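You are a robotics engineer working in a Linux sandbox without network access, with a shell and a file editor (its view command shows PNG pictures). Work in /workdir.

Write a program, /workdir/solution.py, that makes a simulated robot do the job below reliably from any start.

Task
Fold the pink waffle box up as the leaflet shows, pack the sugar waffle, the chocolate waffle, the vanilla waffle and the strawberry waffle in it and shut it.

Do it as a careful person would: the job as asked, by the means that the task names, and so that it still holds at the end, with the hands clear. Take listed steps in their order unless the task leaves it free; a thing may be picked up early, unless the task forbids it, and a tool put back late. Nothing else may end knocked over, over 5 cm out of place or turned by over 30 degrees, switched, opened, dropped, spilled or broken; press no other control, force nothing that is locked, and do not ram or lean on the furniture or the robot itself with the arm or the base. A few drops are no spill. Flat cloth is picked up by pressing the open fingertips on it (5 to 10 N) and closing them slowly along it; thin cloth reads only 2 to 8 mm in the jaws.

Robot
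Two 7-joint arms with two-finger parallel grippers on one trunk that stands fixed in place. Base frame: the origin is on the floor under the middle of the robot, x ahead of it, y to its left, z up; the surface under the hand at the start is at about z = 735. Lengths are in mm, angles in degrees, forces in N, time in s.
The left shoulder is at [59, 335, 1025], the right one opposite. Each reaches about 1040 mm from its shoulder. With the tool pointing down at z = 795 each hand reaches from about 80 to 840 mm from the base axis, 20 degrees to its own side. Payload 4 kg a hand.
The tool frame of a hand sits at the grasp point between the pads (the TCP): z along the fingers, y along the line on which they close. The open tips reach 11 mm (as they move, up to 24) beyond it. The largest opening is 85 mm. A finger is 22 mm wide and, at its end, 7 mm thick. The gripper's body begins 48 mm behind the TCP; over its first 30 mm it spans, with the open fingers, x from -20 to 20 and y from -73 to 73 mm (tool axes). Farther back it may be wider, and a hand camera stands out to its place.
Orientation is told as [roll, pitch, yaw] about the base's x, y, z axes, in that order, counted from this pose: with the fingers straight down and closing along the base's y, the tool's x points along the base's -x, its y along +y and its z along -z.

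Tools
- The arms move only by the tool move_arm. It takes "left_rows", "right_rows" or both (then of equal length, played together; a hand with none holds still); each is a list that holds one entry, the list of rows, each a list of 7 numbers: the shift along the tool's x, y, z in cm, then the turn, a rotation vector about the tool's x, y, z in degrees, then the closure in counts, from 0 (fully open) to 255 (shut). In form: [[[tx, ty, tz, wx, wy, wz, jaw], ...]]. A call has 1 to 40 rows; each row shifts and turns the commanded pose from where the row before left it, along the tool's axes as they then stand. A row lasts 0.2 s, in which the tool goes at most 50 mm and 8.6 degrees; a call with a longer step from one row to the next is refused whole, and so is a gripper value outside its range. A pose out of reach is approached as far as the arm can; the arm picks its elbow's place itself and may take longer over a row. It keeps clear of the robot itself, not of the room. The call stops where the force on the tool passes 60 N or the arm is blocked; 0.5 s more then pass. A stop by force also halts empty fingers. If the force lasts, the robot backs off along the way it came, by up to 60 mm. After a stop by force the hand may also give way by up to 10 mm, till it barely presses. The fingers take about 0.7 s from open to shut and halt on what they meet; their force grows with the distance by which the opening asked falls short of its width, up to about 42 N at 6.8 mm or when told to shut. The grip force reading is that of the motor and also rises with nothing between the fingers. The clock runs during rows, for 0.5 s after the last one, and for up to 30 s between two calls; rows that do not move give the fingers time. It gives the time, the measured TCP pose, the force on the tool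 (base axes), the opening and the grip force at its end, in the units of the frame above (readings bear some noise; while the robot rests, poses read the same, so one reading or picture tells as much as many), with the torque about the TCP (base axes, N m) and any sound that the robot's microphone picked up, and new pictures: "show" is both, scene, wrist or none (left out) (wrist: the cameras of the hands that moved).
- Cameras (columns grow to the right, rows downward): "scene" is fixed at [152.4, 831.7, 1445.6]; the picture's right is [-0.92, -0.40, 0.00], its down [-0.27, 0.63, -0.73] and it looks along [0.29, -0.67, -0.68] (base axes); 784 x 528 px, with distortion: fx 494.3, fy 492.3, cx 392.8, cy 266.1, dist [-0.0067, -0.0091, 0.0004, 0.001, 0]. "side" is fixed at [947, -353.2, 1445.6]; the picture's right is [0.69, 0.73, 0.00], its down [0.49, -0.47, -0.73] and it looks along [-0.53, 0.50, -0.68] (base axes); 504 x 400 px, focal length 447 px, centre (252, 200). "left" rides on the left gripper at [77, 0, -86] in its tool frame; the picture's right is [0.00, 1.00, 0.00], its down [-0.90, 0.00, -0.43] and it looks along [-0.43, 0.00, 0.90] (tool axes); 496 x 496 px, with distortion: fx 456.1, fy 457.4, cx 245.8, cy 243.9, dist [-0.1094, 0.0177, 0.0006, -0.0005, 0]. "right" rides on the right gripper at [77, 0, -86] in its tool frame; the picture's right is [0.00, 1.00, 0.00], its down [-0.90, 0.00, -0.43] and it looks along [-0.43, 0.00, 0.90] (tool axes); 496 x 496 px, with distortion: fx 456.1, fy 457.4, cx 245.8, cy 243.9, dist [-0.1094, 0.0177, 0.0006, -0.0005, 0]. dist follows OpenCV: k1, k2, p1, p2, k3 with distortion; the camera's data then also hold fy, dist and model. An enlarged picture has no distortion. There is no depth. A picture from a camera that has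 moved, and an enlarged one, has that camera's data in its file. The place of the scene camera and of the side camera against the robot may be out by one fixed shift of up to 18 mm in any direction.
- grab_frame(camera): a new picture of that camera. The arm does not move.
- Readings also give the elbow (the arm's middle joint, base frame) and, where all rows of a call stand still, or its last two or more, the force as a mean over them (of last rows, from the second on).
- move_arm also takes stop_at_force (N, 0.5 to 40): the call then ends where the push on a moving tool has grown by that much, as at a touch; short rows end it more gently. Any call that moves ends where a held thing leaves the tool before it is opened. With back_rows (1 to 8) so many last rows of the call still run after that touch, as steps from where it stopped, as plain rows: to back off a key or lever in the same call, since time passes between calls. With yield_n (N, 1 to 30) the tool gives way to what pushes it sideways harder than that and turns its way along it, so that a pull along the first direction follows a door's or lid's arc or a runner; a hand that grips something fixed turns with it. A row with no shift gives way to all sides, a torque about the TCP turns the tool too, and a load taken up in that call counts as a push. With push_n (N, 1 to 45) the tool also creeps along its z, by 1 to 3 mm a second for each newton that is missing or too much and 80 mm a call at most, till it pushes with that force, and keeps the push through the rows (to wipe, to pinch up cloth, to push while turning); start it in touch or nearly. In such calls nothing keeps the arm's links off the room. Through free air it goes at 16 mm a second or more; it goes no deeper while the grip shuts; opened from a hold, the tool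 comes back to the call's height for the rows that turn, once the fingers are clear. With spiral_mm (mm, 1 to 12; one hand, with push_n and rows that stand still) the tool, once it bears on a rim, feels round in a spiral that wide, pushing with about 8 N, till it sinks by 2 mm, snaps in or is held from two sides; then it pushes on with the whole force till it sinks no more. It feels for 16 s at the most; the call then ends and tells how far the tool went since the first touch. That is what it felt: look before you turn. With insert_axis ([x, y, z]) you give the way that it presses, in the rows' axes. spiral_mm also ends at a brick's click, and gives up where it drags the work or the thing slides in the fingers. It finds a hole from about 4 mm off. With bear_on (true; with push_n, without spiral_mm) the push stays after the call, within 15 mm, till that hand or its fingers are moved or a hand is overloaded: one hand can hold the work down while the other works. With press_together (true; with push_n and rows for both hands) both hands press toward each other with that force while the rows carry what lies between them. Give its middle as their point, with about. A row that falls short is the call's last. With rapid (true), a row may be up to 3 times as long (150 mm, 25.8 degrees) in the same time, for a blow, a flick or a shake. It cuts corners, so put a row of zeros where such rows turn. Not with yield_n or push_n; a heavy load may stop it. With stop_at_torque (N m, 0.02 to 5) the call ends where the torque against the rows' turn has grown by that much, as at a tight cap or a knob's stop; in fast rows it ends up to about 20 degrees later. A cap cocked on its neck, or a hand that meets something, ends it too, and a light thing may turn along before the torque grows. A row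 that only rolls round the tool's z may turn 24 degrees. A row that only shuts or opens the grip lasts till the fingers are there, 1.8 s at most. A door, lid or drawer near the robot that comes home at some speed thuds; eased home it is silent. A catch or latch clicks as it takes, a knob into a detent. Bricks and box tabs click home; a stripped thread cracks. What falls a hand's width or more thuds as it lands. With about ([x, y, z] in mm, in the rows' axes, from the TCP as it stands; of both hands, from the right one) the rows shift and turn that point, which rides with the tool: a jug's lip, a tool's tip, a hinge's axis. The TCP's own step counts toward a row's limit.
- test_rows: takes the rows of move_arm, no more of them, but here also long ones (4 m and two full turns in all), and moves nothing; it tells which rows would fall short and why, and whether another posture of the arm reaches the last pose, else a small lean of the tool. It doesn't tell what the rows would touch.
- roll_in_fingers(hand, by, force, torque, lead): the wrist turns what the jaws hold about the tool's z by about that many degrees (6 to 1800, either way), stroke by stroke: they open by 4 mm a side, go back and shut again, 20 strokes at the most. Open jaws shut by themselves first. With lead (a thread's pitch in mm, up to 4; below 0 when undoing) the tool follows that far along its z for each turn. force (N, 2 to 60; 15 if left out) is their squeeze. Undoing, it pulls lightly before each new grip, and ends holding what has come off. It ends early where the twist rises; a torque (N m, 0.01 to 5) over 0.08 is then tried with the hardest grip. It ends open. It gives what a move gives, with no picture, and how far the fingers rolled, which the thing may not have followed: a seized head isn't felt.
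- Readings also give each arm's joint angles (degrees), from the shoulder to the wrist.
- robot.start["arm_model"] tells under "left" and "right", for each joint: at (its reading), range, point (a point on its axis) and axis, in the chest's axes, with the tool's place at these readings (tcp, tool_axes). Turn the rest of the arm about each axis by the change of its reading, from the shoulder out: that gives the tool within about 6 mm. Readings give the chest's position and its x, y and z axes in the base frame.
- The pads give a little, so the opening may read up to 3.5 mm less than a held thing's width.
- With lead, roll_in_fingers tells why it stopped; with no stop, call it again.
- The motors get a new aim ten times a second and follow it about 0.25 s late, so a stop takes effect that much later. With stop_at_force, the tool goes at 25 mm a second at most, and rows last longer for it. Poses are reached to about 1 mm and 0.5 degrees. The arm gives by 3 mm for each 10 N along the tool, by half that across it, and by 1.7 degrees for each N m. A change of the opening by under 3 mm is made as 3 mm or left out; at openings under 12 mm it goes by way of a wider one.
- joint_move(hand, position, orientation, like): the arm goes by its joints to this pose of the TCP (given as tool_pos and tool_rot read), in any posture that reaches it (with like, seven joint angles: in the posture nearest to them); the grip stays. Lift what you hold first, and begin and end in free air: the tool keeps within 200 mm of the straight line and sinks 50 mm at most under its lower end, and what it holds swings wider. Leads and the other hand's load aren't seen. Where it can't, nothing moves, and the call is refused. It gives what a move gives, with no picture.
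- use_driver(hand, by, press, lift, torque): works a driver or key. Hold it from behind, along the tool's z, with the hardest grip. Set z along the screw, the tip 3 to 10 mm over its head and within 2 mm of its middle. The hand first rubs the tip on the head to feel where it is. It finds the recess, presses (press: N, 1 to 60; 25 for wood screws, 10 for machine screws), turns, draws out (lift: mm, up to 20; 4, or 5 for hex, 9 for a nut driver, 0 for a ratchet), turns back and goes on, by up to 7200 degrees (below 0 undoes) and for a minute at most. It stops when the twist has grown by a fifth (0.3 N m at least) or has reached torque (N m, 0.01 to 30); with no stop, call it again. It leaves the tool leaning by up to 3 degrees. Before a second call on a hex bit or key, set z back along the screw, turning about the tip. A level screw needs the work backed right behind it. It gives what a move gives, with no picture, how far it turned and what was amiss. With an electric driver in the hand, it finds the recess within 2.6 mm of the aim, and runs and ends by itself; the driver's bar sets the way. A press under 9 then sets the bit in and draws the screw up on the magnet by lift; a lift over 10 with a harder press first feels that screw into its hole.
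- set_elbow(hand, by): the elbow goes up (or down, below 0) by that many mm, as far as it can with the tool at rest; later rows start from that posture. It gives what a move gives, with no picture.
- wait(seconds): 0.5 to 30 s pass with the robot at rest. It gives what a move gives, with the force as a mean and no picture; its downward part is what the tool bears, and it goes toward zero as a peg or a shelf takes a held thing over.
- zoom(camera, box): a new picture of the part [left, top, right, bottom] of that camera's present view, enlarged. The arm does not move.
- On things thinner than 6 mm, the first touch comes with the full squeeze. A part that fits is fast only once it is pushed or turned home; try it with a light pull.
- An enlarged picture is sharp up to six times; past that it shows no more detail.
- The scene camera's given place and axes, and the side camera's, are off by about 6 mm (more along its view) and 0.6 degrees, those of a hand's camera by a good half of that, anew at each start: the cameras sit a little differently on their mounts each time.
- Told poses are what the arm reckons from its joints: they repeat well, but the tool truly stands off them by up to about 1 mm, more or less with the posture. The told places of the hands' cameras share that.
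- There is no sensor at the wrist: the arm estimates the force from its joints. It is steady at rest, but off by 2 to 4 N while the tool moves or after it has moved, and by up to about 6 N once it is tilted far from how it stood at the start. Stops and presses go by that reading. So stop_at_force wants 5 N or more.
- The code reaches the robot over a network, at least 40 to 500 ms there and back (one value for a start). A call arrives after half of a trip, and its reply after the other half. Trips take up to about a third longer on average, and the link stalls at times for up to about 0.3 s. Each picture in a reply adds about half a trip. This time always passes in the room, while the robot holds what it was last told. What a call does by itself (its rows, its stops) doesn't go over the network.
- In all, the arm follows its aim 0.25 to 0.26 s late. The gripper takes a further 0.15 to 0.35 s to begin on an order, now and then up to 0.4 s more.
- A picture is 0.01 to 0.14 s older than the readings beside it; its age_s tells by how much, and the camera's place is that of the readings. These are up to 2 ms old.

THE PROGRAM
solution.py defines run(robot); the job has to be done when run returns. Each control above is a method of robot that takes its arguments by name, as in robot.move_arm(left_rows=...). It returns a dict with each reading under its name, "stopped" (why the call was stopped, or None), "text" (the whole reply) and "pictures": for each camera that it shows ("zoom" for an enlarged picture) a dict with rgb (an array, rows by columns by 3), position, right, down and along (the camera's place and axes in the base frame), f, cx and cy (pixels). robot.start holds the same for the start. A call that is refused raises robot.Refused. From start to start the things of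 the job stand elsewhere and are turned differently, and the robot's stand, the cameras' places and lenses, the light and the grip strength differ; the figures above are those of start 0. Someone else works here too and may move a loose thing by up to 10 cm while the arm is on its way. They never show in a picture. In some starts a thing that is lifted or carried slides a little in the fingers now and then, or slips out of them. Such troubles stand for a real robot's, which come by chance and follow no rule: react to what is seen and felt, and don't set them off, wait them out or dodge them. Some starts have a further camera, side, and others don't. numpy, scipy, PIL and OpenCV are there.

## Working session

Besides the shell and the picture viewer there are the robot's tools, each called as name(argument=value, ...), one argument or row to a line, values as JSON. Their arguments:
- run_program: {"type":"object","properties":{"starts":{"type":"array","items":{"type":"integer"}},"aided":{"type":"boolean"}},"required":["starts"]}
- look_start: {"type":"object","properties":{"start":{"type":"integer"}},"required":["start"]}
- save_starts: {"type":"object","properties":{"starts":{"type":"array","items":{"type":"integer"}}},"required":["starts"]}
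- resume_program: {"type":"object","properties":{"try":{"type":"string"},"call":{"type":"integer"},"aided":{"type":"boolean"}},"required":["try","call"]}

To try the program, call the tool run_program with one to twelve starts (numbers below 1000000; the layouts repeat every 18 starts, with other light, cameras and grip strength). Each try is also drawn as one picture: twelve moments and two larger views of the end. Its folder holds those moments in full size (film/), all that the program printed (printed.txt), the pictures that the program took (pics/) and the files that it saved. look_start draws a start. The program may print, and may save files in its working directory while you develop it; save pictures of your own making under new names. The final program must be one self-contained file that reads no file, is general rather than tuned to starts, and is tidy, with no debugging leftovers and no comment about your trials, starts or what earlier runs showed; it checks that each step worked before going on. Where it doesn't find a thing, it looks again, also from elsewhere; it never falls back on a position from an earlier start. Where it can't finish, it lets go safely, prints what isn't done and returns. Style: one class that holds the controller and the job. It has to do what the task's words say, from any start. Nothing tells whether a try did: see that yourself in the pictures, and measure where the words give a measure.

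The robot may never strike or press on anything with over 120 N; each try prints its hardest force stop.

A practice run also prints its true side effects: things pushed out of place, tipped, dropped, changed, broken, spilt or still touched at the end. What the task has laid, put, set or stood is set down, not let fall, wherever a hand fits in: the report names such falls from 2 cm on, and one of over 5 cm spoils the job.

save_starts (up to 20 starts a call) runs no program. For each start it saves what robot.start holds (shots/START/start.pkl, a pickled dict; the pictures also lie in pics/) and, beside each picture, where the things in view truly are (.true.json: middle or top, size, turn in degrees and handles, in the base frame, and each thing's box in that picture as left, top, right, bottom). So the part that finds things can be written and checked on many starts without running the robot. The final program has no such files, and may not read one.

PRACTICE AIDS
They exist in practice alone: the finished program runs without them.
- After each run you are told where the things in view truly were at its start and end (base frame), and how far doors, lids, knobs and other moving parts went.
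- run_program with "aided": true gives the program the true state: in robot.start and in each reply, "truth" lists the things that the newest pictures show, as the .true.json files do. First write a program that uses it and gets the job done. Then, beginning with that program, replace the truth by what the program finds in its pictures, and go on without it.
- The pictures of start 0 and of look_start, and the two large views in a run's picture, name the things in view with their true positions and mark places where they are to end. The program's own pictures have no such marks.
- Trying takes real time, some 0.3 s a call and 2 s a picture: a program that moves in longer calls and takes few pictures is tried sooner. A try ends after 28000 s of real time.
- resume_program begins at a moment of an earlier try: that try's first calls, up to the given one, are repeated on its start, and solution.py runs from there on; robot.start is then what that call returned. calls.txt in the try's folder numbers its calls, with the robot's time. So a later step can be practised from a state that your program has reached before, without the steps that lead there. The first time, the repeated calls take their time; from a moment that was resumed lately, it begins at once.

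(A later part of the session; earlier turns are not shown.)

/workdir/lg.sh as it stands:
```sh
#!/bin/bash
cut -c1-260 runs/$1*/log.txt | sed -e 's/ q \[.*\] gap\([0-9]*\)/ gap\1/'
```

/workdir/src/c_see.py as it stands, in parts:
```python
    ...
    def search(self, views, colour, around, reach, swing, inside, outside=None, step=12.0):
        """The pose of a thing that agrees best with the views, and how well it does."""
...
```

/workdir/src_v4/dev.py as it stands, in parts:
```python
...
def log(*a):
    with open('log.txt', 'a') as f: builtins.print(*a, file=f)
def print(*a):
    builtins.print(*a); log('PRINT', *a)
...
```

```bash
cd /workdir && python3 st_.py 060; cat runs/060_start2026/printed.txt; ls runs/060_start2026 | head -50; ./lg.sh 060_start2026 | awk '/STEP packing/,/STEP lid/' | cut -c1-200
```

```text
2025 gap near wall 126 | bw gap 234 | margin far wing 6 | F front wall 35.6 bw 10 up 2 | err setting upright 2.4 | drags 4 | 39/38.3 36/35.8 0/0.0 93/94.3
       front wall: #178 stopped in row 10 (right hand): the held thing left the tool; the com
       packing: #402 stopped in row 1 (right hand): the held thing left the tool; the comm
       packing: #426 stopped in row 1 (right hand): the held thing left the tool; the comm
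       packing: #430 stopped in row 1 (right hand): the held thing left the tool; the comm
2026 gap near wall 127 | bw gap 219 | margin near wall 12 | F front wall 34.7 bw 15 up 3 | err flap 2.0 | drags 3 | 40/39.2 38/37.5 0/0.0 93/94.7
2027 gap near wall 123 | bw gap 232 | margin front ears 20 | F front wall 36.2 bw 14 up 3 | err far wing 2.4 | drags 2 | 39/38.3 36/36.6 0/0.0 93/94.7
       packing: #349 stopped in row 1 (right hand): the held thing left the tool; the comm
       packing: #350 stopped in row 1 (right hand): the held thing left the tool; the comm
       packing: #351 stopped in row 1 (right hand): the held thing left the tool; the comm
       packing: #355 stopped in row 1 (right hand): the held thing left the tool; the comm
       packing: #356 stopped in row 1 (right hand): the held thing left the tool; the comm
       packing: #357 stopped in row 1 (right hand): the held thing left the tool; the comm
       packing: #358 stopped in row 1 (right hand): the held thing left the tool; the comm
       packing: #385 stopped in row 1 (right hand): the held thing left the tool; the comm
       packing: #386 stopped in row 1 (right hand): the held thing left the tool; the comm
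       packing: #410 stopped in row 1 (right hand): the held thing left the tool; the comm
       packing: #411 stopped in row 1 (right hand): the held thing left the tool; the comm
       packing: #412 stopped in row 1 (right hand): the held thing left the tool; the comm
       lid: #455 stopped in row 1 (left hand): the held thing left the tool; the comma
       lid: #462 stopped in row 3 (left hand): the held thing left the tool; the comma
2028 gap near wall 126 | bw gap 233 | margin near wing 19 | F front wall 34.3 bw 14 up 5 | err back wall 1.9 | drags 2 | 39/39.2 37/37.5 0/0.0 96/94.7
       lid: #427 stopped in row 1 (left hand): the held thing left the tool; the comma
       lid: #430 stopped in row 1 (left hand): the held thing left the tool; the comma
2029 gap near wall 125 | bw gap 212 | margin far wall 8 | F front wall 34.6 bw 18 up 3 | err back wall 2.2 | drags 2 | 39/39.2 37/36.6 0/0.0 93/94.7
       lid: #428 stopped in row 1 (left hand): the held thing left the tool; the comma
       lid: #439 stopped in row 3 (left hand): the held thing left the tool; the comma
2030 gap near wall 129 | bw gap 233 | margin far wall -15 | F front wall 35.5 bw 15 up 3 | err flap 3.1 | drags 3 | 40/39.2 38/36.6 0/0.0 88/94.7
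       front wall: #162 stopped in row 10 (right hand): the held thing left the tool; the com
       lid: #446 stopped in row 1 (left hand): the held thing left the tool; the comma
2031 gap near wall 126 | bw gap 232 | margin far wall 20 | F front wall 35.7 bw 15 up 4 | err flap 3.0 | drags 2 | 40/39.2 38/37.5 0/0.0 93/94.6
       lid: #426 stopped in row 1 (left hand): the held thing left the tool; the comma
       lid: #429 stopped in row 1 (left hand): the held thing left the tool; the comma
       lid: #436 stopped in row 3 (left hand): the held thing left the tool; the comma
2032 gap near wall 127 | bw gap 233 | margin near wall 19 | F front wall 34.1 bw 15 up 3 | err back wall 1.7 | drags 2 | 39/39.2 38/37.5 0/0.0 93/94.7
       lid: #429 stopped in row 1 (left hand): the held thing left the tool; the comma
2033 gap near wall 127 | bw gap 232 | margin far wing 11 | F front wall 35.7 bw 17 up 3 | err flap 1.8 | drags 3 | 40/39.2 37/37.5 0/0.0 93/94.7
       lid: #446 stopped in row 1 (left hand): the held thing left the tool; the comma
ALL DONE, clicks 2
calls.txt
film
film.png
log.txt
mark_back_ears.pkl
mark_back_wall.pkl
mark_far_wall.pkl
mark_far_wing.pkl
mark_flap.pkl
mark_front_ears.pkl
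mark_front_wall.pkl
mark_lid.pkl
mark_near_wall.pkl
mark_near_wing.pkl
mark_packing.pkl
mark_setting_upright.pkl
mark_survey.pkl
pics
printed.txt
shot_0004.pkl
shot_0006.pkl
shot_0008.pkl
shot_0014.pkl
shot_0016.pkl
shot_0020.pkl
shot_0025.pkl
shot_0032.pkl
shot_0045.pkl
shot_0051.pkl
shot_0060.pkl
shot_0065.pkl
shot_0072.pkl
shot_0086.pkl
shot_0091.pkl
shot_0098.pkl
shot_0113.pkl
shot_0118.pkl
shot_0125.pkl
shot_0140.pkl
shot_0145.pkl
shot_0152.pkl
shot_0175.pkl
shot_0181.pkl
shot_0196.pkl
shot_0202.pkl
shot_0211.pkl
shot_0217.pkl
shot_0224.pkl
shot_0238.pkl
shot_0244.pkl
STEP packing box [457.4 139.8  -0.4] margin [18.7]
#324 726s r tip [  0.6 -24.3 181.1] lag [-0.4 -1.3 -0.6] att [-90   0 -25] F [-0.4 -0.6 -2.9] w84.9 g0.0 gap347 
   waffles
#326 730s r tip [   9.7 -285.   221.6] lag [ 1.6 -0.3 -1.1] att [-90   0 -25] F [ 0.6  1.7 -0.6] w84.9 g0.1 gap603 
   waffles vani [ 516.7 -169.6  102.7] top 24 err [ 0.7 -1.6 -0.3  0. ] stra [ 443.  -187.7  106.7] top 24 err [-0.  -1.7 -0.3  0. ] suga [489.4 -58.3 105.4] top 24 err [ 0.4 -0.3 -0.6  0. ] choc [414
#328 733s r tip [  32.8 -196.9   72. ] lag [ 0.5 -0.9 -0.1] att [-75   0   0] F [-1.   0.1 -0.5] w63.5 g0.0 gap470 
   waffles suga [490.1 -58.6 105.4] top 24 err [ 1.1 -0.6 -0.6  0. ] vani [428.4 -58.7 101.3] top 24 err [-87.6 109.3  -1.7   0. ]
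#330 736s r tip [  32.9 -197.3   35.2] lag [ 1.1 -0.8 -0.3] att [-75   0   0] F [-0.3 -0.2 -0.9] w63.5 g0.1 gap471 
   waffles suga [489.8 -58.6 106. ] top 24 err [ 0.8 -0.6  0.   0. ]
#332 739s r tip [  34.  -197.6   12. ] lag [-0.2 -0.5 -0.1] att [-74   0   0] F [ 0.2 -0.5  0.3] w63.5 g0.0 gap471 
#333 740s r tip [  33.9 -197.6   10.4] lag [-0.1 -0.5 -0.3] att [-74   0   0] F [ 0.6 -1.2  0.7] w55.5 g0.0 gap471 
#334 742s r tip [  34.2 -197.6   10. ] lag [-0.4 -0.5 -1.2] att [-74   0   0] F [ 1.5 -0.7  1.6] w48.7 g3.2 gap471 
#336 746s r tip [  32.7 -197.7   70.5] lag [ 1.1 -0.4 -0.7] att [-74   0   0] F [ 1.1 -1.6 -2.6] w48.7 g2.8 gap471 
#337 749s r tip [47.4 40.9 69.9] lag [ 0.1 -1.  -0.1] att [0 0 0] F [ 0.8  1.9 -3. ] w48.7 g2.8 gap234 
== #341 packing ok=True box [457.  139.9  -0.6] err [-1.   1.4 -0.5] len 3470 wood [ 0 23  0  2] rim=90/83.7 iwa=90/95.4 cpu0.4
   waffles suga [503.8 180.5  -0.3] top 85 err [-1.2  0.5  0.7  1. ]
#343 755s r tip [49.2 40.2 28.2] lag [-0.3 -0.3  0.2] att [ 0  0 -3] F [-0.9 -0.2  0. ] w48.7 g2.9 gap251 
#344 757s r tip [49.2 40.8  9.3] lag [-0.3 -0.9 -0.9] att [ 0  0 -3] F [ 0.6  0.2 -1.3] w48.7 g3.0 gap252 
#345 759s r tip [49.1 40.6 11.2] lag [-0.2 -0.8 -0.9] att [ 0  0 -3] F [ 0.5 -0.1 -1.7] w58.3 g0.0 gap252 
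#346 760s r tip [48.8 36.8 80.8] lag [ 0.1 -0.5 -0.6] att [ 0  0 -3] F [ 0.2  1.  -1.2] w58.3 g0.1 gap253 
#347 764s r tip [  0.6 -25.3 181.3] lag [-0.3 -0.3 -0.8] att [-90   0 -25] F [-0.9 -0.2  0.4] w85.2 g0.1 gap348 
   waffles suga [506.4 178.9  -1. ] top 22 err [ 0.4 -1.1  0.   0. ]
#349 768s r tip [  11.2 -285.   221.5] lag [ 1.6 -0.4 -1. ] att [-90   0 -25] F [-0.7 -1.  -0.9] w85.2 g0.0 gap602 
   waffles vani [ 516.7 -169.4  102.7] top 24 err [ 0.7 -1.4 -0.3  0. ] stra [ 442.7 -187.7  106.7] top 24 err [-0.3 -1.7 -0.3  0. ] choc [414.7 -75.7 101. ] top 24 err [-0.3  0.3  0.   0. ]
#351 772s r tip [ -40.8 -215.4   73.6] lag [ 0.9 -0.7 -1.4] att [-78   0   0] F [-0.3  0.2 -2.1] w64.5 g0.0 gap487 
   waffles choc [415.7 -77.4 101. ] top 24 err [ 0.7 -1.4  0.   0. ]
#353 774s r tip [ -40.1 -217.1   35.6] lag [ 1.2 -0.7 -0.4] att [-78   0   0] F [ 0.1  0.2 -1.9] w64.5 g0.0 gap488 
   waffles choc [416.  -77.4 101.6] top 24 err [ 1.  -1.4  0.6  0. ]
#355 778s r tip [ -39.5 -216.5   12.3] lag [ 0.9 -1.3 -0.1] att [-78   0   0] F [0.6 0.7 0.3] w64.5 g0.0 gap488 
#356 779s r tip [ -39.4 -216.7   10.8] lag [ 0.8 -1.1 -0.5] att [-78   0   0] F [0.7 0.6 0.4] w56.4 g0.1 gap488 
#357 781s r tip [ -38.9 -216.5    9.7] lag [ 0.3 -1.3 -2. ] att [-78   0   0] F [0.2 0.2 4.1] w41.5 g14.3 gap488 
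#359 784s r tip [ -38.8 -216.5   11.1] lag [ 0.2 -1.3 -0.8] att [-78   0   0] F [-0.5  0.5  0.4] w56.4 g0.1 gap488 
#360 786s r tip [ -38.8 -216.5    9.7] lag [ 0.2 -1.3 -1. ] att [-78   0   0] F [-0.3  0.6  1. ] w48.4 g1.2 gap488 
#362 789s r tip [ -38.9 -216.5   11.3] lag [ 0.3 -1.3 -1. ] att [-78   0   0] F [-0.5  0.7  0.6] w56.4 g0.0 gap488 
#363 790s r tip [ -38.7 -216.5   10. ] lag [ 0.1 -1.3 -1.3] att [-78   0   0] F [-0.4  1.   1.1] w48.0 g1.5 gap489 
#365 794s r tip [ -39.5 -216.7   11.3] lag [ 0.9 -1.1 -1.1] att [-78   0   0] F [ 0.7  0.9 -0.5] w56.1 g0.0 gap489 
#366 795s r tip [ -39.3 -216.6   10.2] lag [ 0.7 -1.2 -1.6] att [-78   0   0] F [0.8 1.1 0.4] w47.7 g1.4 gap488 
#368 798s r tip [ -39.8 -216.5   10.5] lag [ 1.2 -1.3 -0.2] att [-78   0   0] F [ 0.7  1.4 -0.1] w56.4 g0.1 gap489 
#369 800s r tip [ -39.4 -216.4    9.6] lag [ 0.8 -1.4 -1.3] att [-78   0   0] F [1.1 1.7 0.7] w45.6 g3.1 gap489 
#371 803s r tip [ -39.5 -217.2   70.9] lag [ 0.9 -0.6 -1.6] att [-78   0   0] F [-0.3  0.5 -2.7] w45.6 g2.9 gap489 
#372 807s r tip [-48.   40.7  70.1] lag [ 0.6 -0.8 -0.8] att [0 0 0] F [ 0.  -0.8 -3.2] w45.6 g3.2 gap234 
== #376 packing ok=True box [457.5 139.9  -0.5] err [-0.6  1.2 -0.4] len 3640 wood [0 9 0 3] rim=90/83.7 iwa=90/95.4 cpu0.4
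   waffles choc [410.2 182.1  -1.4] top 85 err [ 0.2  1.1 -0.4  0. ]
#378 813s r tip [-48.2  41.2  29.1] lag [ 0.5 -1.1 -1.2] att [ 0  0 -3] F [ 1.2 -0.1 -0.5] w45.6 g3.2 gap249 
#379 815s r tip [-47.5  40.8   8.9] lag [-0.2 -0.7 -1. ] att [ 0  0 -3] F [-1.6 -0.2  0.1] w45.6 g3.4 gap251 
#380 817s r tip [-47.7  40.7  11.4] lag [-0.  -0.8 -1.1] att [ 0  0 -3] F [-1.8 -0.2  0.5] w58.3 g0.0 gap251 
#381 818s r tip [-47.6  37.4  81.5] lag [-0.1 -1.1 -1.3] att [ 0  0 -3] F [-1.4 -0.7 -3.3] w58.3 g0.1 gap251 
#382 822s r tip [ -0.  -25.4 182. ] lag [ 0.3 -0.2 -1.5] att [-90   0 -25] F [ 0.2  0.2 -1.6] w85.2 g0.1 gap347 
   waffles suga [506.5 178.6  -1. ] top 22 err [ 0.5 -1.4  0.   0. ] choc [409.8 179.6   0. ] top 22 err [-0.2 -1.4  1.   0. ]
#384 826s r tip [  10.1 -284.5  221.9] lag [ 1.7 -0.9 -1.4] att [-90   0 -25] F [-0.9  0.8 -2.2] w85.2 g0.0 gap602 
   waffles vani [ 516.7 -169.3  102.7] top 24 err [ 0.7 -1.3 -0.3  0. ] stra [ 442.7 -187.6  106.6] top 24 err [-0.3 -1.6 -0.4  0. ]
#386 829s r tip [  60.1 -308.3   72.9] lag [ 1.8 -0.3 -0.7] att [-77   0   0] F [-0.9  1.1 -1. ] w64.5 g0.1 gap584 
   waffles vani [ 517.  -169.3  102.7] top 24 err [ 1.  -1.3 -0.3  0. ] stra [ 444.  -187.6  107.6] top 24 err [ 1.  -1.6  0.6  0. ]
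#388 832s r tip [  61.1 -307.5   36.3] lag [ 1.1 -1.2 -1.1] att [-77   0   0] F [ 0.4 -0.8 -0.9] w64.5 g0.1 gap582 
   waffles vani [ 517.3 -169.   102.4] top 24 err [ 1.3 -1.  -0.6  0. ]
#390 835s r tip [  60.7 -307.7   12.7] lag [ 1.8 -0.6 -0.5] att [-77   0   0] F [-1.8 -0.4  0.2] w64.5 g0.0 gap582 
#391 837s r tip [  60.9 -307.7   11.3] lag [ 1.7 -0.7 -1. ] att [-77   0   0] F [-1.7 -0.4  0.1] w56.4 g0.0 gap582 
#392 838s r tip [  61.3 -307.2   10.6] lag [ 1.3 -1.1 -1.9] att [-77   0   0] F [-1.4 -0.3  0.1] w48.0 g3.4 gap583 
#394 842s r tip [  60.9 -308.1   71.7] lag [ 1.7 -0.2 -2. ] att [-77   0   0] F [-0.4  0.3 -1.7] w48.0 g3.0 gap583 
#395 845s r tip [ 46.9 -26.6  71.2] lag [ 0.7 -0.4 -1.5] att [0 0 0] F [-0.7 -0.   0.1] w48.0 g3.6 gap301 
== #399 packing ok=True box [457.3 139.9  -0.5] err [-0.7  1.3 -0.3] len 3580 wood [1 5 0 1] rim=90/83.7 iwa=90/95.4 cpu0.5
   waffles vani [504.5 113.5 179.6] top 85 err [0.5 0.5 0.6 0. ]
#401 852s r tip [ 47.5 -25.6  31.1] lag [ 0.3 -1.4 -1.1] att [0 0 6] F [-0.1  0.4 -0.9] w48.0 g4.0 gap267 
#402 854s r tip [ 47.5 -26.4  11.5] lag [ 0.3 -0.6 -1.5] att [0 0 6] F [-0.9  0.7 -0.5] w48.0 g3.6 gap267 
#403 855s r tip [ 47.5 -26.3  13.4] lag [ 0.3 -0.5 -1.5] att [0 0 6] F [-1.1  0.4 -0.6] w57.7 g0.1 gap267 
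#404 857s r tip [ 47.3 -19.1  83.4] lag [ 0.6 -0.4 -1.9] att [0 0 6] F [ 0.4  0.1 -1.6] w57.7 g0.0 gap266 
#405 861s r tip [ -0.3 -24.8 181.8] lag [ 0.5 -0.8 -1.3] att [-90   0 -25] F [ 0.4 -0.5 -2.6] w85.2 g0.1 gap347 
   waffles vani [505.6 112.3 179. ] top 22 err [ 0.6 -0.7  0.   0. ] suga [506.3 182.9  -0.7] top 22 err [ 0.3 -1.1 -0.7  0. ] choc [409.6 179.9  -0.3] top 22 err [-0.4 -1.1  0.7  0. ]
#407 865s r tip [  10.2 -284.4  221.2] lag [ 1.6 -1.  -0.7] att [-89   0 -25] F [-0.1  0.6 -1.4] w85.2 g0.1 gap602 
   waffles stra [ 442.7 -187.7  106.7] top 24 err [-0.3 -1.7 -0.3  0. ]
#409 868s r tip [ -12.6 -326.4   73.3] lag [ 0.7 -1.3 -1.1] att [-73   0   0] F [ 1.  -0.4  0.2] w64.5 g0.0 gap598 
   waffles stra [ 443.4 -187.7  106.7] top 24 err [ 0.4 -1.7 -0.3  0. ]
#411 870s r tip [ -12.  -326.3   36.4] lag [ 0.8 -1.4 -1.2] att [-73   0   0] F [-0.9  0.7 -0.8] w64.5 g0.1 gap597 
   waffles stra [ 443.7 -187.1  106.7] top 24 err [ 0.7 -1.1 -0.3  0. ]
#413 874s r tip [ -11.3 -325.6   12.9] lag [ 0.4 -1.5 -0.7] att [-73   0   0] F [-0.6  0.5 -0.1] w64.5 g0.1 gap597 
#414 876s r tip [ -11.2 -325.8   11.1] lag [ 0.3 -1.3 -0.8] att [-73   0   0] F [-0.7  0.5 -0.6] w56.4 g0.1 gap597 
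#415 877s r tip [ -11.1 -325.8   10.2] lag [ 0.2 -1.3 -1.5] att [-73   0   0] F [-0.5  0.3 -0.3] w48.0 g3.8 gap597 
#417 881s r tip [ -11.6 -325.9   71.8] lag [ 0.8 -1.1 -2.1] att [-73   0   0] F [-0.4  0.6 -2. ] w48.0 g3.4 gap598 
#418 884s r tip [-47.9 -25.4  71. ] lag [ 0.5 -1.6 -1.3] att [0 0 0] F [-0.4  0.2 -1.3] w48.0 g3.5 gap300 
== #422 packing ok=True box [457.9 139.7  -0.3] err [-0.1  1.1 -0.1] len 3820 wood [ 1 11  0  2] rim=90/83.7 iwa=90/95.4 cpu0.4
   waffles stra [410.6 115.3 179.9] top 85 err [-0.4  0.3  0.9  0. ]
#424 890s r tip [-48.5 -25.9  30.8] lag [ 0.1 -1.2 -0.8] att [0 0 6] F [-0.6  0.2 -1.1] w48.0 g3.4 gap266 
#425 892s r tip [-47.9 -25.4  10.8] lag [-0.5 -1.6 -0.8] att [0 0 6] F [ 0.6 -0.1  0.8] w48.0 g3.2 gap265 
#426 894s r tip [-47.7 -25.2  13. ] lag [-0.7 -1.7 -1.1] att [0 0 6] F [0.6 0.  1.2] w57.7 g0.0 gap265 
#427 896s r tip [-48.4 -18.8  82.4] lag [-0.1 -0.7 -0.9] att [0 0 6] F [-0.5  0.1 -2.3] w57.7 g0.1 gap265 
#428 900s r tip [ -0.  -24.4 181.7] lag [ 0.2 -1.2 -1.2] att [-90   0 -25] F [-0.8  0.6 -1.1] w85.2 g0.1 gap347 
   waffles stra [410.9 114.7 179.3] top 22 err [-0.1 -0.3  0.3  0. ] vani [505.6 112.4 179. ] top 22 err [ 0.6 -0.6  0.   0. ] suga [506.6 183.1 179.6] top 22 err [ 0.6 -0.9 -0.4  0. ] choc [409.3 183
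#430 902s l tip [ -1.1 226.1 239.5] lag [ 1.2 -0.6  1. ] att [91  0 25] F [-2.4  0.1 -1.2] w85.2 g0.1 gap349 
#431 904s r tip [  -0.1 -113.2  227.5] lag [ 0.1 -0.8 -1.1] att [-90   0 -35] F [ 0.1  0.2 -1.6] w85.2 g0.1 gap449 
== #435 packing ok=True box [457.4 139.9  -0.4] err [-0.6  1.3 -0.2] len 4350 wood [0 3 0 2] rim=90/83.7 iwa=90/95.4 cpu0.5
@@ MARK packing call 435 clock 904.4
STEP lid box [457.4 139.9  -0.4] margin [23.7]
```

```bash
cd /workdir && grep -E '^ *3(5[5-9]|6[0-9]|70) ' runs/060_start2026/calls.txt | cut -c1-400; cat src/dev.py
```

```text
355 777.5 s move_arm
356 779.2 s move_arm
357 780.9 s move_arm
358 782.5 s wait
359 784.1 s move_arm
360 785.7 s move_arm
361 787.2 s wait
362 788.8 s move_arm
363 790.5 s move_arm
364 792.0 s wait
365 793.5 s move_arm
366 795.1 s move_arm
367 796.6 s wait
368 798.2 s move_arm
369 800.1 s move_arm
370 801.6 s wait

# ======================================================================== development only
import json, pickle, base64, time, traceback, builtins
np.set_printoptions(precision=1, suppress=True, linewidth=220)
PIV = {'right side': (106.3, 0), 'left side': (-106.3, 0), 'back wall': (0, 85.5), 'front wall': (0, -85.5)}
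TRUE = {'far wall': 'right side', 'near wall': 'left side', 'far front ear': 'right front ear', 'far back ear': 'right back ear', 'near front ear': 'left front ear',
        'near back ear': 'left back ear', 'rim': 'wall top', 'far wing': 'right lid wing', 'near wing': 'left lid wing', 'flap': 'lid flap'}
def log(*a):
    with open('log.txt', 'a') as f: builtins.print(*a, file=f)
def print(*a):
    builtins.print(*a); log('PRINT', *a)
def segd(a, b, c, d):
    t = np.linspace(0, 1, 25)[:, None]; return np.linalg.norm((a + t * (b - a))[:, None] - (c + t * (d - c))[None], axis=2).min()
class Spy:
    def __init__(s, robot):
        s.r = robot; s.start = dict(robot.start); s.Refused = robot.Refused; s.job = None; s.n = 0; s.truth = {}; s.note(robot.start)
    def note(s, r):
        for x in r.get('truth') or []: s.truth[x['name'].replace('pink waffle box ', '')] = dict(x, n=s.n)
    def __getattr__(s, name):
        f = getattr(s.r, name)
        def call(**k):
            r = f(**k); s.n += 1; j = s.job; s.note(r)
            open('texts.txt', 'a').write(f'### {s.n} {name}\n' + r['text'] + '\n')
            if name in ('move_arm', 'joint_move', 'set_elbow'):
                ch = []
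                for h in (LEFT, RIGHT):
                    tcp, ax, pts, _ = j.kinematics(h, np.array(r[h + '_joint angles'])); ch.append([pts[1], pts[3], pts[5], tcp - 100 * ax[:, 2]])
                gap = min(segd(*ch[0][a:a + 2], *ch[1][b:b + 2]) for a in range(3) for b in range(3))
                for h in (LEFT, RIGHT):
                    if h + '_rows' in k or k.get('hand') == h:
                        Rb = turn(UP, j.box[2]); p = np.array(r[h + '_tool_pos'])
                        R = Rotation.from_euler('xyz', r[h + '_tool_rot'], degrees=True).as_matrix() @ TOOL_DOWN
                        tip = Rb.T @ (p + tip_reach(min(85, r[h + '_width'])) * R[:, 2] - j.at(0, 0, 0))
                        log(f"#{s.n} {r['clock']:.0f}s {h[0]} tip", tip, 'lag', Rb.T @ (j.aim[h][0] - p), 'att', np.round(attitude_of(Rb.T @ R)).astype(int), 'F', Rb.T @ r[h + '_wrist_force'], f"w{r[h + '_width']} g{r[h + '_gripper_force']}", 'q', np.round(r[h + '_joint angles']).astype(int), f'gap{gap:.0f}', ('STOP ' + r['stopped'][:90] if 'as much as' not in r['stopped'] else 'touch') if r['stopped'] else '')
            if name not in ('grab_frame', 'zoom'):
                for l in r['text'].split('\n'):
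                    if l.split(':')[0] not in r and ('allow a turn' not in l or 'out of reach' in l) and 'as much as' not in l or 'out of reach' in l: log('     >', l[:300])
            if r.get('heard'): log('     HEARD', r['heard'])
            return r
        return call
class Dev(WaffleBoxJob):
    def joints(self, hand):
        return np.array(self.reading[hand + "_joint angles"], float)

    def kinematics(self, hand, joints):
        """The TCP, the tool axes, and each joint's point and axis at these joint angles."""
        arm = self.arms[hand]
        axes = np.array(self.reading["chest axes"], float).T
        shift = np.array(self.reading["chest position"], float)
        points, directions = [], []
        steps = Rotation.from_rotvec(np.radians(joints - arm["at"])[:, None] * np.array(arm["axis"])).as_matrix()
        for point, axis, step in zip(arm["point"], arm["axis"], steps):
            points.append(axes @ point + shift)
            directions.append(axes @ axis)
            axes = axes @ step
            shift = points[-1] - axes @ point
        return axes @ arm["tcp"] + shift, axes @ np.array(arm["tool_axes"]).T, np.array(points), np.array(directions)

    def true_box(s):
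        T = s.robot.truth; b = T.get('pink waffle box')
        if not b: return None
        A = [(0, 0)]; P = [b['centre'][:2]]
        for k, v in PIV.items():
            if k in T and T[k]['n'] > b['n'] - 4: A.append(v); P.append(T[k]['pivot'][:2])
        A = np.array(A, float); P = np.array(P, float)
        if b['centre'][2] > TABLE + 8 and 'back wall' in T: A = np.array([PIV['back wall']]); P = np.array([T['back wall']['pivot'][:2]])
        f = lambda x: np.r_[(A @ turn(UP, x[2])[:2, :2].T + x[:2] - P).ravel(), x[2] - b['yaw']]
        return least_squares(f, [*b['centre'][:2], b['yaw']]).x
    def true_angles(s):
        T = s.robot.truth
        A = {k: T[TRUE.get(k, k)]['now'] for k in PANELS if TRUE.get(k, k) in T and T[TRUE.get(k, k)]['n'] > s.robot.n - 5}
        if 'pink waffle box' in T:
            A['floor'] = round(float(np.degrees(np.arcsin(np.clip((T['pink waffle box']['centre'][2] - TABLE - 1) / HALF_Y, -1, 1)))), 1)
            if 'back wall' in A: A['back wall'] = round(A['back wall'] - A['floor'], 1)
        return A
    def take(s, *cams):
        views = super().take(*cams); s.shots += 1
        pickle.dump(dict(views=[dict(camera=v['camera'], lens=v['lens'], position=v['position'], axes=v['axes'], png=cv2.imencode('.png', v['rgb'])[1]) for v in views], truth=s.robot.truth, true_box=s.true_box(), true_angles=s.true_angles(), box=s.box, angles=dict(s.angles), mounts=dict(s.mounts), n=s.robot.n, step=s.now), open(f'shot_{s.robot.n:04d}.pkl', 'wb'))
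        return views
    def fit_box(s, *a, **k):
        s.agree = super().fit_box(*a, **k); return s.agree
    def locate_box(s, views, creases=()):
        t0 = time.process_time(); ok = super().locate_box(views, creases); t = s.true_box(); A = s.true_angles(); sh = lambda k: ''.join(w[0] for w in k.split()) + (k[-3] if ' w' in k else '') if ' ' in k else k
        log(f'== #{s.robot.n} {s.now} ok={ok} box', s.box, 'err', None if t is None else s.box - t, f'len {s.agree:.0f} wood', np.array([100 * s.on_table_colour(v) for v in views]).astype(int), ' '.join(f'{sh(k)}={s.angles[k]:.0f}/{A.get(k, "?")}' for k in PANELS if k in creases or abs(s.angles[k] - A.get(k, s.angles[k])) > 5), f'cpu{time.process_time() - t0:.1f}')
        return ok
    def locate_neighbours(s, views):
        old = s.tray, s.leaflet; super().locate_neighbours(views); T = s.robot.truth
        for k, a, b in (('waffle tray', old[0], s.tray), ('waffle box leaflet', old[1], s.leaflet)):
            t = T.get(k); t = t and (t['centre'][:2], t['yaw'])
            if a is not b or t != s.last.get(k): log('   ', k, b, 'true', t)
            s.last[k] = t
    def find_waffles(s, view, *a, **k):
        found = super().find_waffles(view, *a, **k); T = s.robot.truth
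        log('   waffles', *[f"{fl[:4]} {p} top {h:.0f} " + (f"err {np.r_[p[:2] - T[fl + ' waffle']['centre'][:2], wrap(p[2] - T[fl + ' waffle']['yaw'], 180), h + 725 - T[fl + ' waffle']['centre'][2]]}" if fl + ' waffle' in T else '') for p, h, fl in found])
        return found
    def drag(s, wall, goal):
        log('DRAG', wall, s.box, '->', goal); super().drag(wall, goal)
    def peek(s):
        for c in ('scene', 'side'):
            if c in s.mounts: s.robot.grab_frame(camera=c)
        t = s.true_box(); A = s.true_angles()
        if t is not None: log('     PEEK', np.r_[within(s.box, np.r_[t[:2], TABLE])[:2], t[2] - s.box[2]], {k: A[k] for k in s.watch if k in A}, 'rimz', s.robot.truth['wall top']['centre'][2] - TABLE, 'lid', within(s.box, np.array(s.robot.truth['lid']['centre'])), 'crease', within(s.box, np.array(s.robot.truth['back wall']['pivot'])))
    def move(s, *a, **k):
        ok = super().move(*a, **k)
        if s.inlid: s.peek()
        return ok
    peeks = (); inlid = False; watch = ('back wall', 'lid', 'flap', 'far wing', 'near wing')
    def shut_lid(s):
        s.inlid = s.now in s.peeks; super().shut_lid(); s.inlid = False
    def make_back(s):
        s.inlid = s.now in s.peeks; super().make_back(); s.inlid = False
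    def make_room(s, step):
        super().make_room(step); log('STEP', step, 'box', s.box, 'margin', s.margin(step, s.box[None]))
    def mark(s, name):
        st = {k: v for k, v in s.__dict__.items() if k not in ('robot', 'reading')}
        pickle.dump(dict(state=st, n=s.robot.n, reading={k: v for k, v in s.reading.items() if k not in ('pictures', 'truth', 'scene', 'side', 'left', 'right')}), open(f'mark_{name.replace(" ", "_")}.pkl', 'wb'))
        log(f'@@ MARK {name} call {s.robot.n} clock {s.reading["clock"]}')
def run(robot):
    key = min(STATE, key=lambda c: abs(c - robot.start['clock'])) if STATE else None
    saved = pickle.loads(base64.b64decode(STATE[key][0])) if STATE else None
    spy = Spy(robot)
    if saved: spy.start = {'pictures': {}, 'arm_model': saved['state']['arms'], **saved['reading'], **spy.start}; spy.n = STATE[key][1]
    j = Dev(spy); j.arms = spy.start['arm_model']; spy.job = j; j.done = []; j.shots = 0; j.now = 'survey'; j.last = {}
    if saved: j.__dict__.update(saved['state']); j.case = STATE[key][2]; j.aim = {h: j.pose(h) for h in (LEFT, RIGHT)} if spy.n != saved['n'] else j.aim
    try:
        script(j)
    except RuntimeError as e:
        print('TROUBLE', e)
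    except Exception:
        print(traceback.format_exc())
def whole(j, until=None):
    if not j.done:
        j.survey(); j.done.append('survey'); j.locate_box(j.take()); log('MOUNTS', {k: np.round(v, 2).tolist() for k, v in j.mounts.items()}); j.mark('survey')
    for step in j.plan():
        if step[0] not in j.done:
            j.now = step[0]; j.fold(*step); j.done.append(step[0]); j.mark(step[0])
            if step[0] == until: return
    print('ALL DONE, clicks', j.clicks)
```

```bash
cd /workdir && cat > gr.py <<'E'
import glob,re
rows=[]
for f in sorted(glob.glob('runs/*/log.txt')):
    L=[l for l in open(f) if l.startswith('#')]
    prev=None;out=[]
    for l in L:
        m=re.search(r'^#(\d+) \S+ (\w) .* w([\d.]+) g([\d.]+)',l)
        if not m: continue
        n,h,w,g=int(m[1]),m[2],float(m[3]),float(m[4])
        if prev and h=='r' and 54<prev[0]<58 and prev[1]<0.5 and 30<w<53: out.append(f'{w:.1f}/{g:.1f}'+('*' if g>6.5 else ''))
        prev=(w,g)
    if out: print(f[5:-8],*out)
E
python3 gr.py; grep -l broken runs/*/*.txt | head
```

```text
037_start116 47.6/0.0 46.5/5.9
037_start120 48.5/2.9
042_start108 47.2/5.4 46.8/5.3 49.2/6.0
043_start108 47.2/5.3 47.2/5.4 47.2/5.4 51.6/1.0 48.4/5.8 49.2/3.2 46.8/21.1* 47.5/4.8 51.6/0.9 51.1/1.0 51.1/1.2 50.9/2.3 52.4/0.7 50.9/1.9 48.8/4.4 50.9/1.8 50.4/1.9 48.8/3.1 49.6/2.8 50.4/2.2
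044_start108 50.4/2.8 48.4/5.0 50.4/2.9 50.9/2.9
044_start109 50.8/3.0 51.5/4.0 48.8/4.5 51.3/2.1
044_start110 50.0/2.3 45.2/16.4* 50.8/1.4 50.0/3.1 50.4/2.2
044_start112 51.3/3.0 51.3/2.8 46.9/14.0* 50.7/2.7 47.9/17.0* 51.3/2.2
044_start113 49.9/2.7 50.8/2.1 49.9/1.9 50.4/1.9
044_start114 50.4/3.1 50.4/2.6 49.7/4.4 49.1/4.1
044_start115 50.1/1.9 50.4/2.2 48.7/3.7 50.1/1.9
044_start117 50.1/2.5 50.4/2.6 50.4/2.5 48.9/3.6
044_start118 48.5/15.9* 50.5/2.3 50.5/2.8 50.0/2.4 50.5/2.4
044_start121 50.5/2.3
044_start122 50.3/2.6 49.6/3.3 50.0/2.3 50.3/2.4
046_start1013 50.8/2.5 50.8/3.8 50.0/7.8* 51.1/3.2 50.8/3.3
046_start1014 50.5/2.4 50.5/2.0 51.5/3.9 50.5/2.2
046_start1015 51.1/2.7 50.4/2.3 51.7/1.9 51.1/2.6 50.8/2.3
046_start1016 50.0/2.3 50.8/2.2 50.0/2.7 50.4/3.0
046_start1017 49.9/2.3 51.6/6.6* 50.4/1.9 50.4/2.2
047_start1013 49.7/3.5 48.3/5.4 47.2/7.0* 44.8/12.2*
048_start1015 51.1/2.3 50.8/2.6 50.4/2.4 50.4/2.3 51.1/2.2 51.1/2.9 50.8/2.1 50.4/2.6
049_start1013 49.7/3.0 49.7/3.7 50.0/5.1 49.7/5.0 50.0/3.2
050_start1015 49.7/3.2 50.0/3.2 50.0/3.0 49.1/2.7
051_start1014 49.5/2.4 49.5/3.4 49.5/2.1 49.5/3.6
055_start1016 49.1/2.8 49.1/3.6 48.7/3.6 49.1/3.3
056_start2016 49.3/3.3 49.3/3.5 49.3/3.4 49.3/3.6
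056_start2017 49.2/3.4 49.2/3.2 49.2/3.4 49.2/3.6
056_start2018 47.2/5.2 47.2/5.0 48.8/3.9 44.0/14.0* 48.0/3.8
056_start2019 49.8/3.0 49.8/3.0 49.8/2.9 49.8/3.1
056_start2020 49.1/3.1 49.1/2.9 49.1/2.9 49.1/3.2
056_start2021 49.6/3.1 49.6/2.7 49.3/2.7 49.3/3.2
056_start2022 49.3/3.5 49.3/1.4 47.7/2.6 49.6/2.8 49.6/3.6
056_start2023 49.1/2.8 48.4/3.6 47.6/4.1
056_start2024 47.1/5.2 49.2/3.1 49.2/2.9 49.2/3.2 47.1/5.2
060_start2025 47.1/6.1 47.6/4.5 46.0/19.1* 49.9/2.7 49.2/2.0 49.2/2.6 46.7/4.2
060_start2026 48.7/3.2 41.5/14.3* 48.4/1.2 48.0/1.5 47.7/1.4 45.6/3.1 48.0/3.4 48.0/3.8
060_start2027 47.1/19.3* 49.9/3.9 52.4/1.8 52.1/2.2 45.3/14.9* 49.9/6.9* 48.7/2.1
060_start2028 49.6/3.2 49.6/2.8 49.6/3.1 49.6/3.0
060_start2029 50.0/3.7 50.0/3.2 49.6/3.4
060_start2030 49.3/2.3 49.3/2.7 49.3/3.2 49.3/3.0
060_start2031 49.8/4.4 49.8/3.9 49.8/3.3 49.8/3.3
060_start2032 49.1/2.8 49.1/2.9 49.1/3.1 49.1/3.2
060_start2033 49.3/2.7 49.3/3.6 48.8/3.4 49.3/2.6
```

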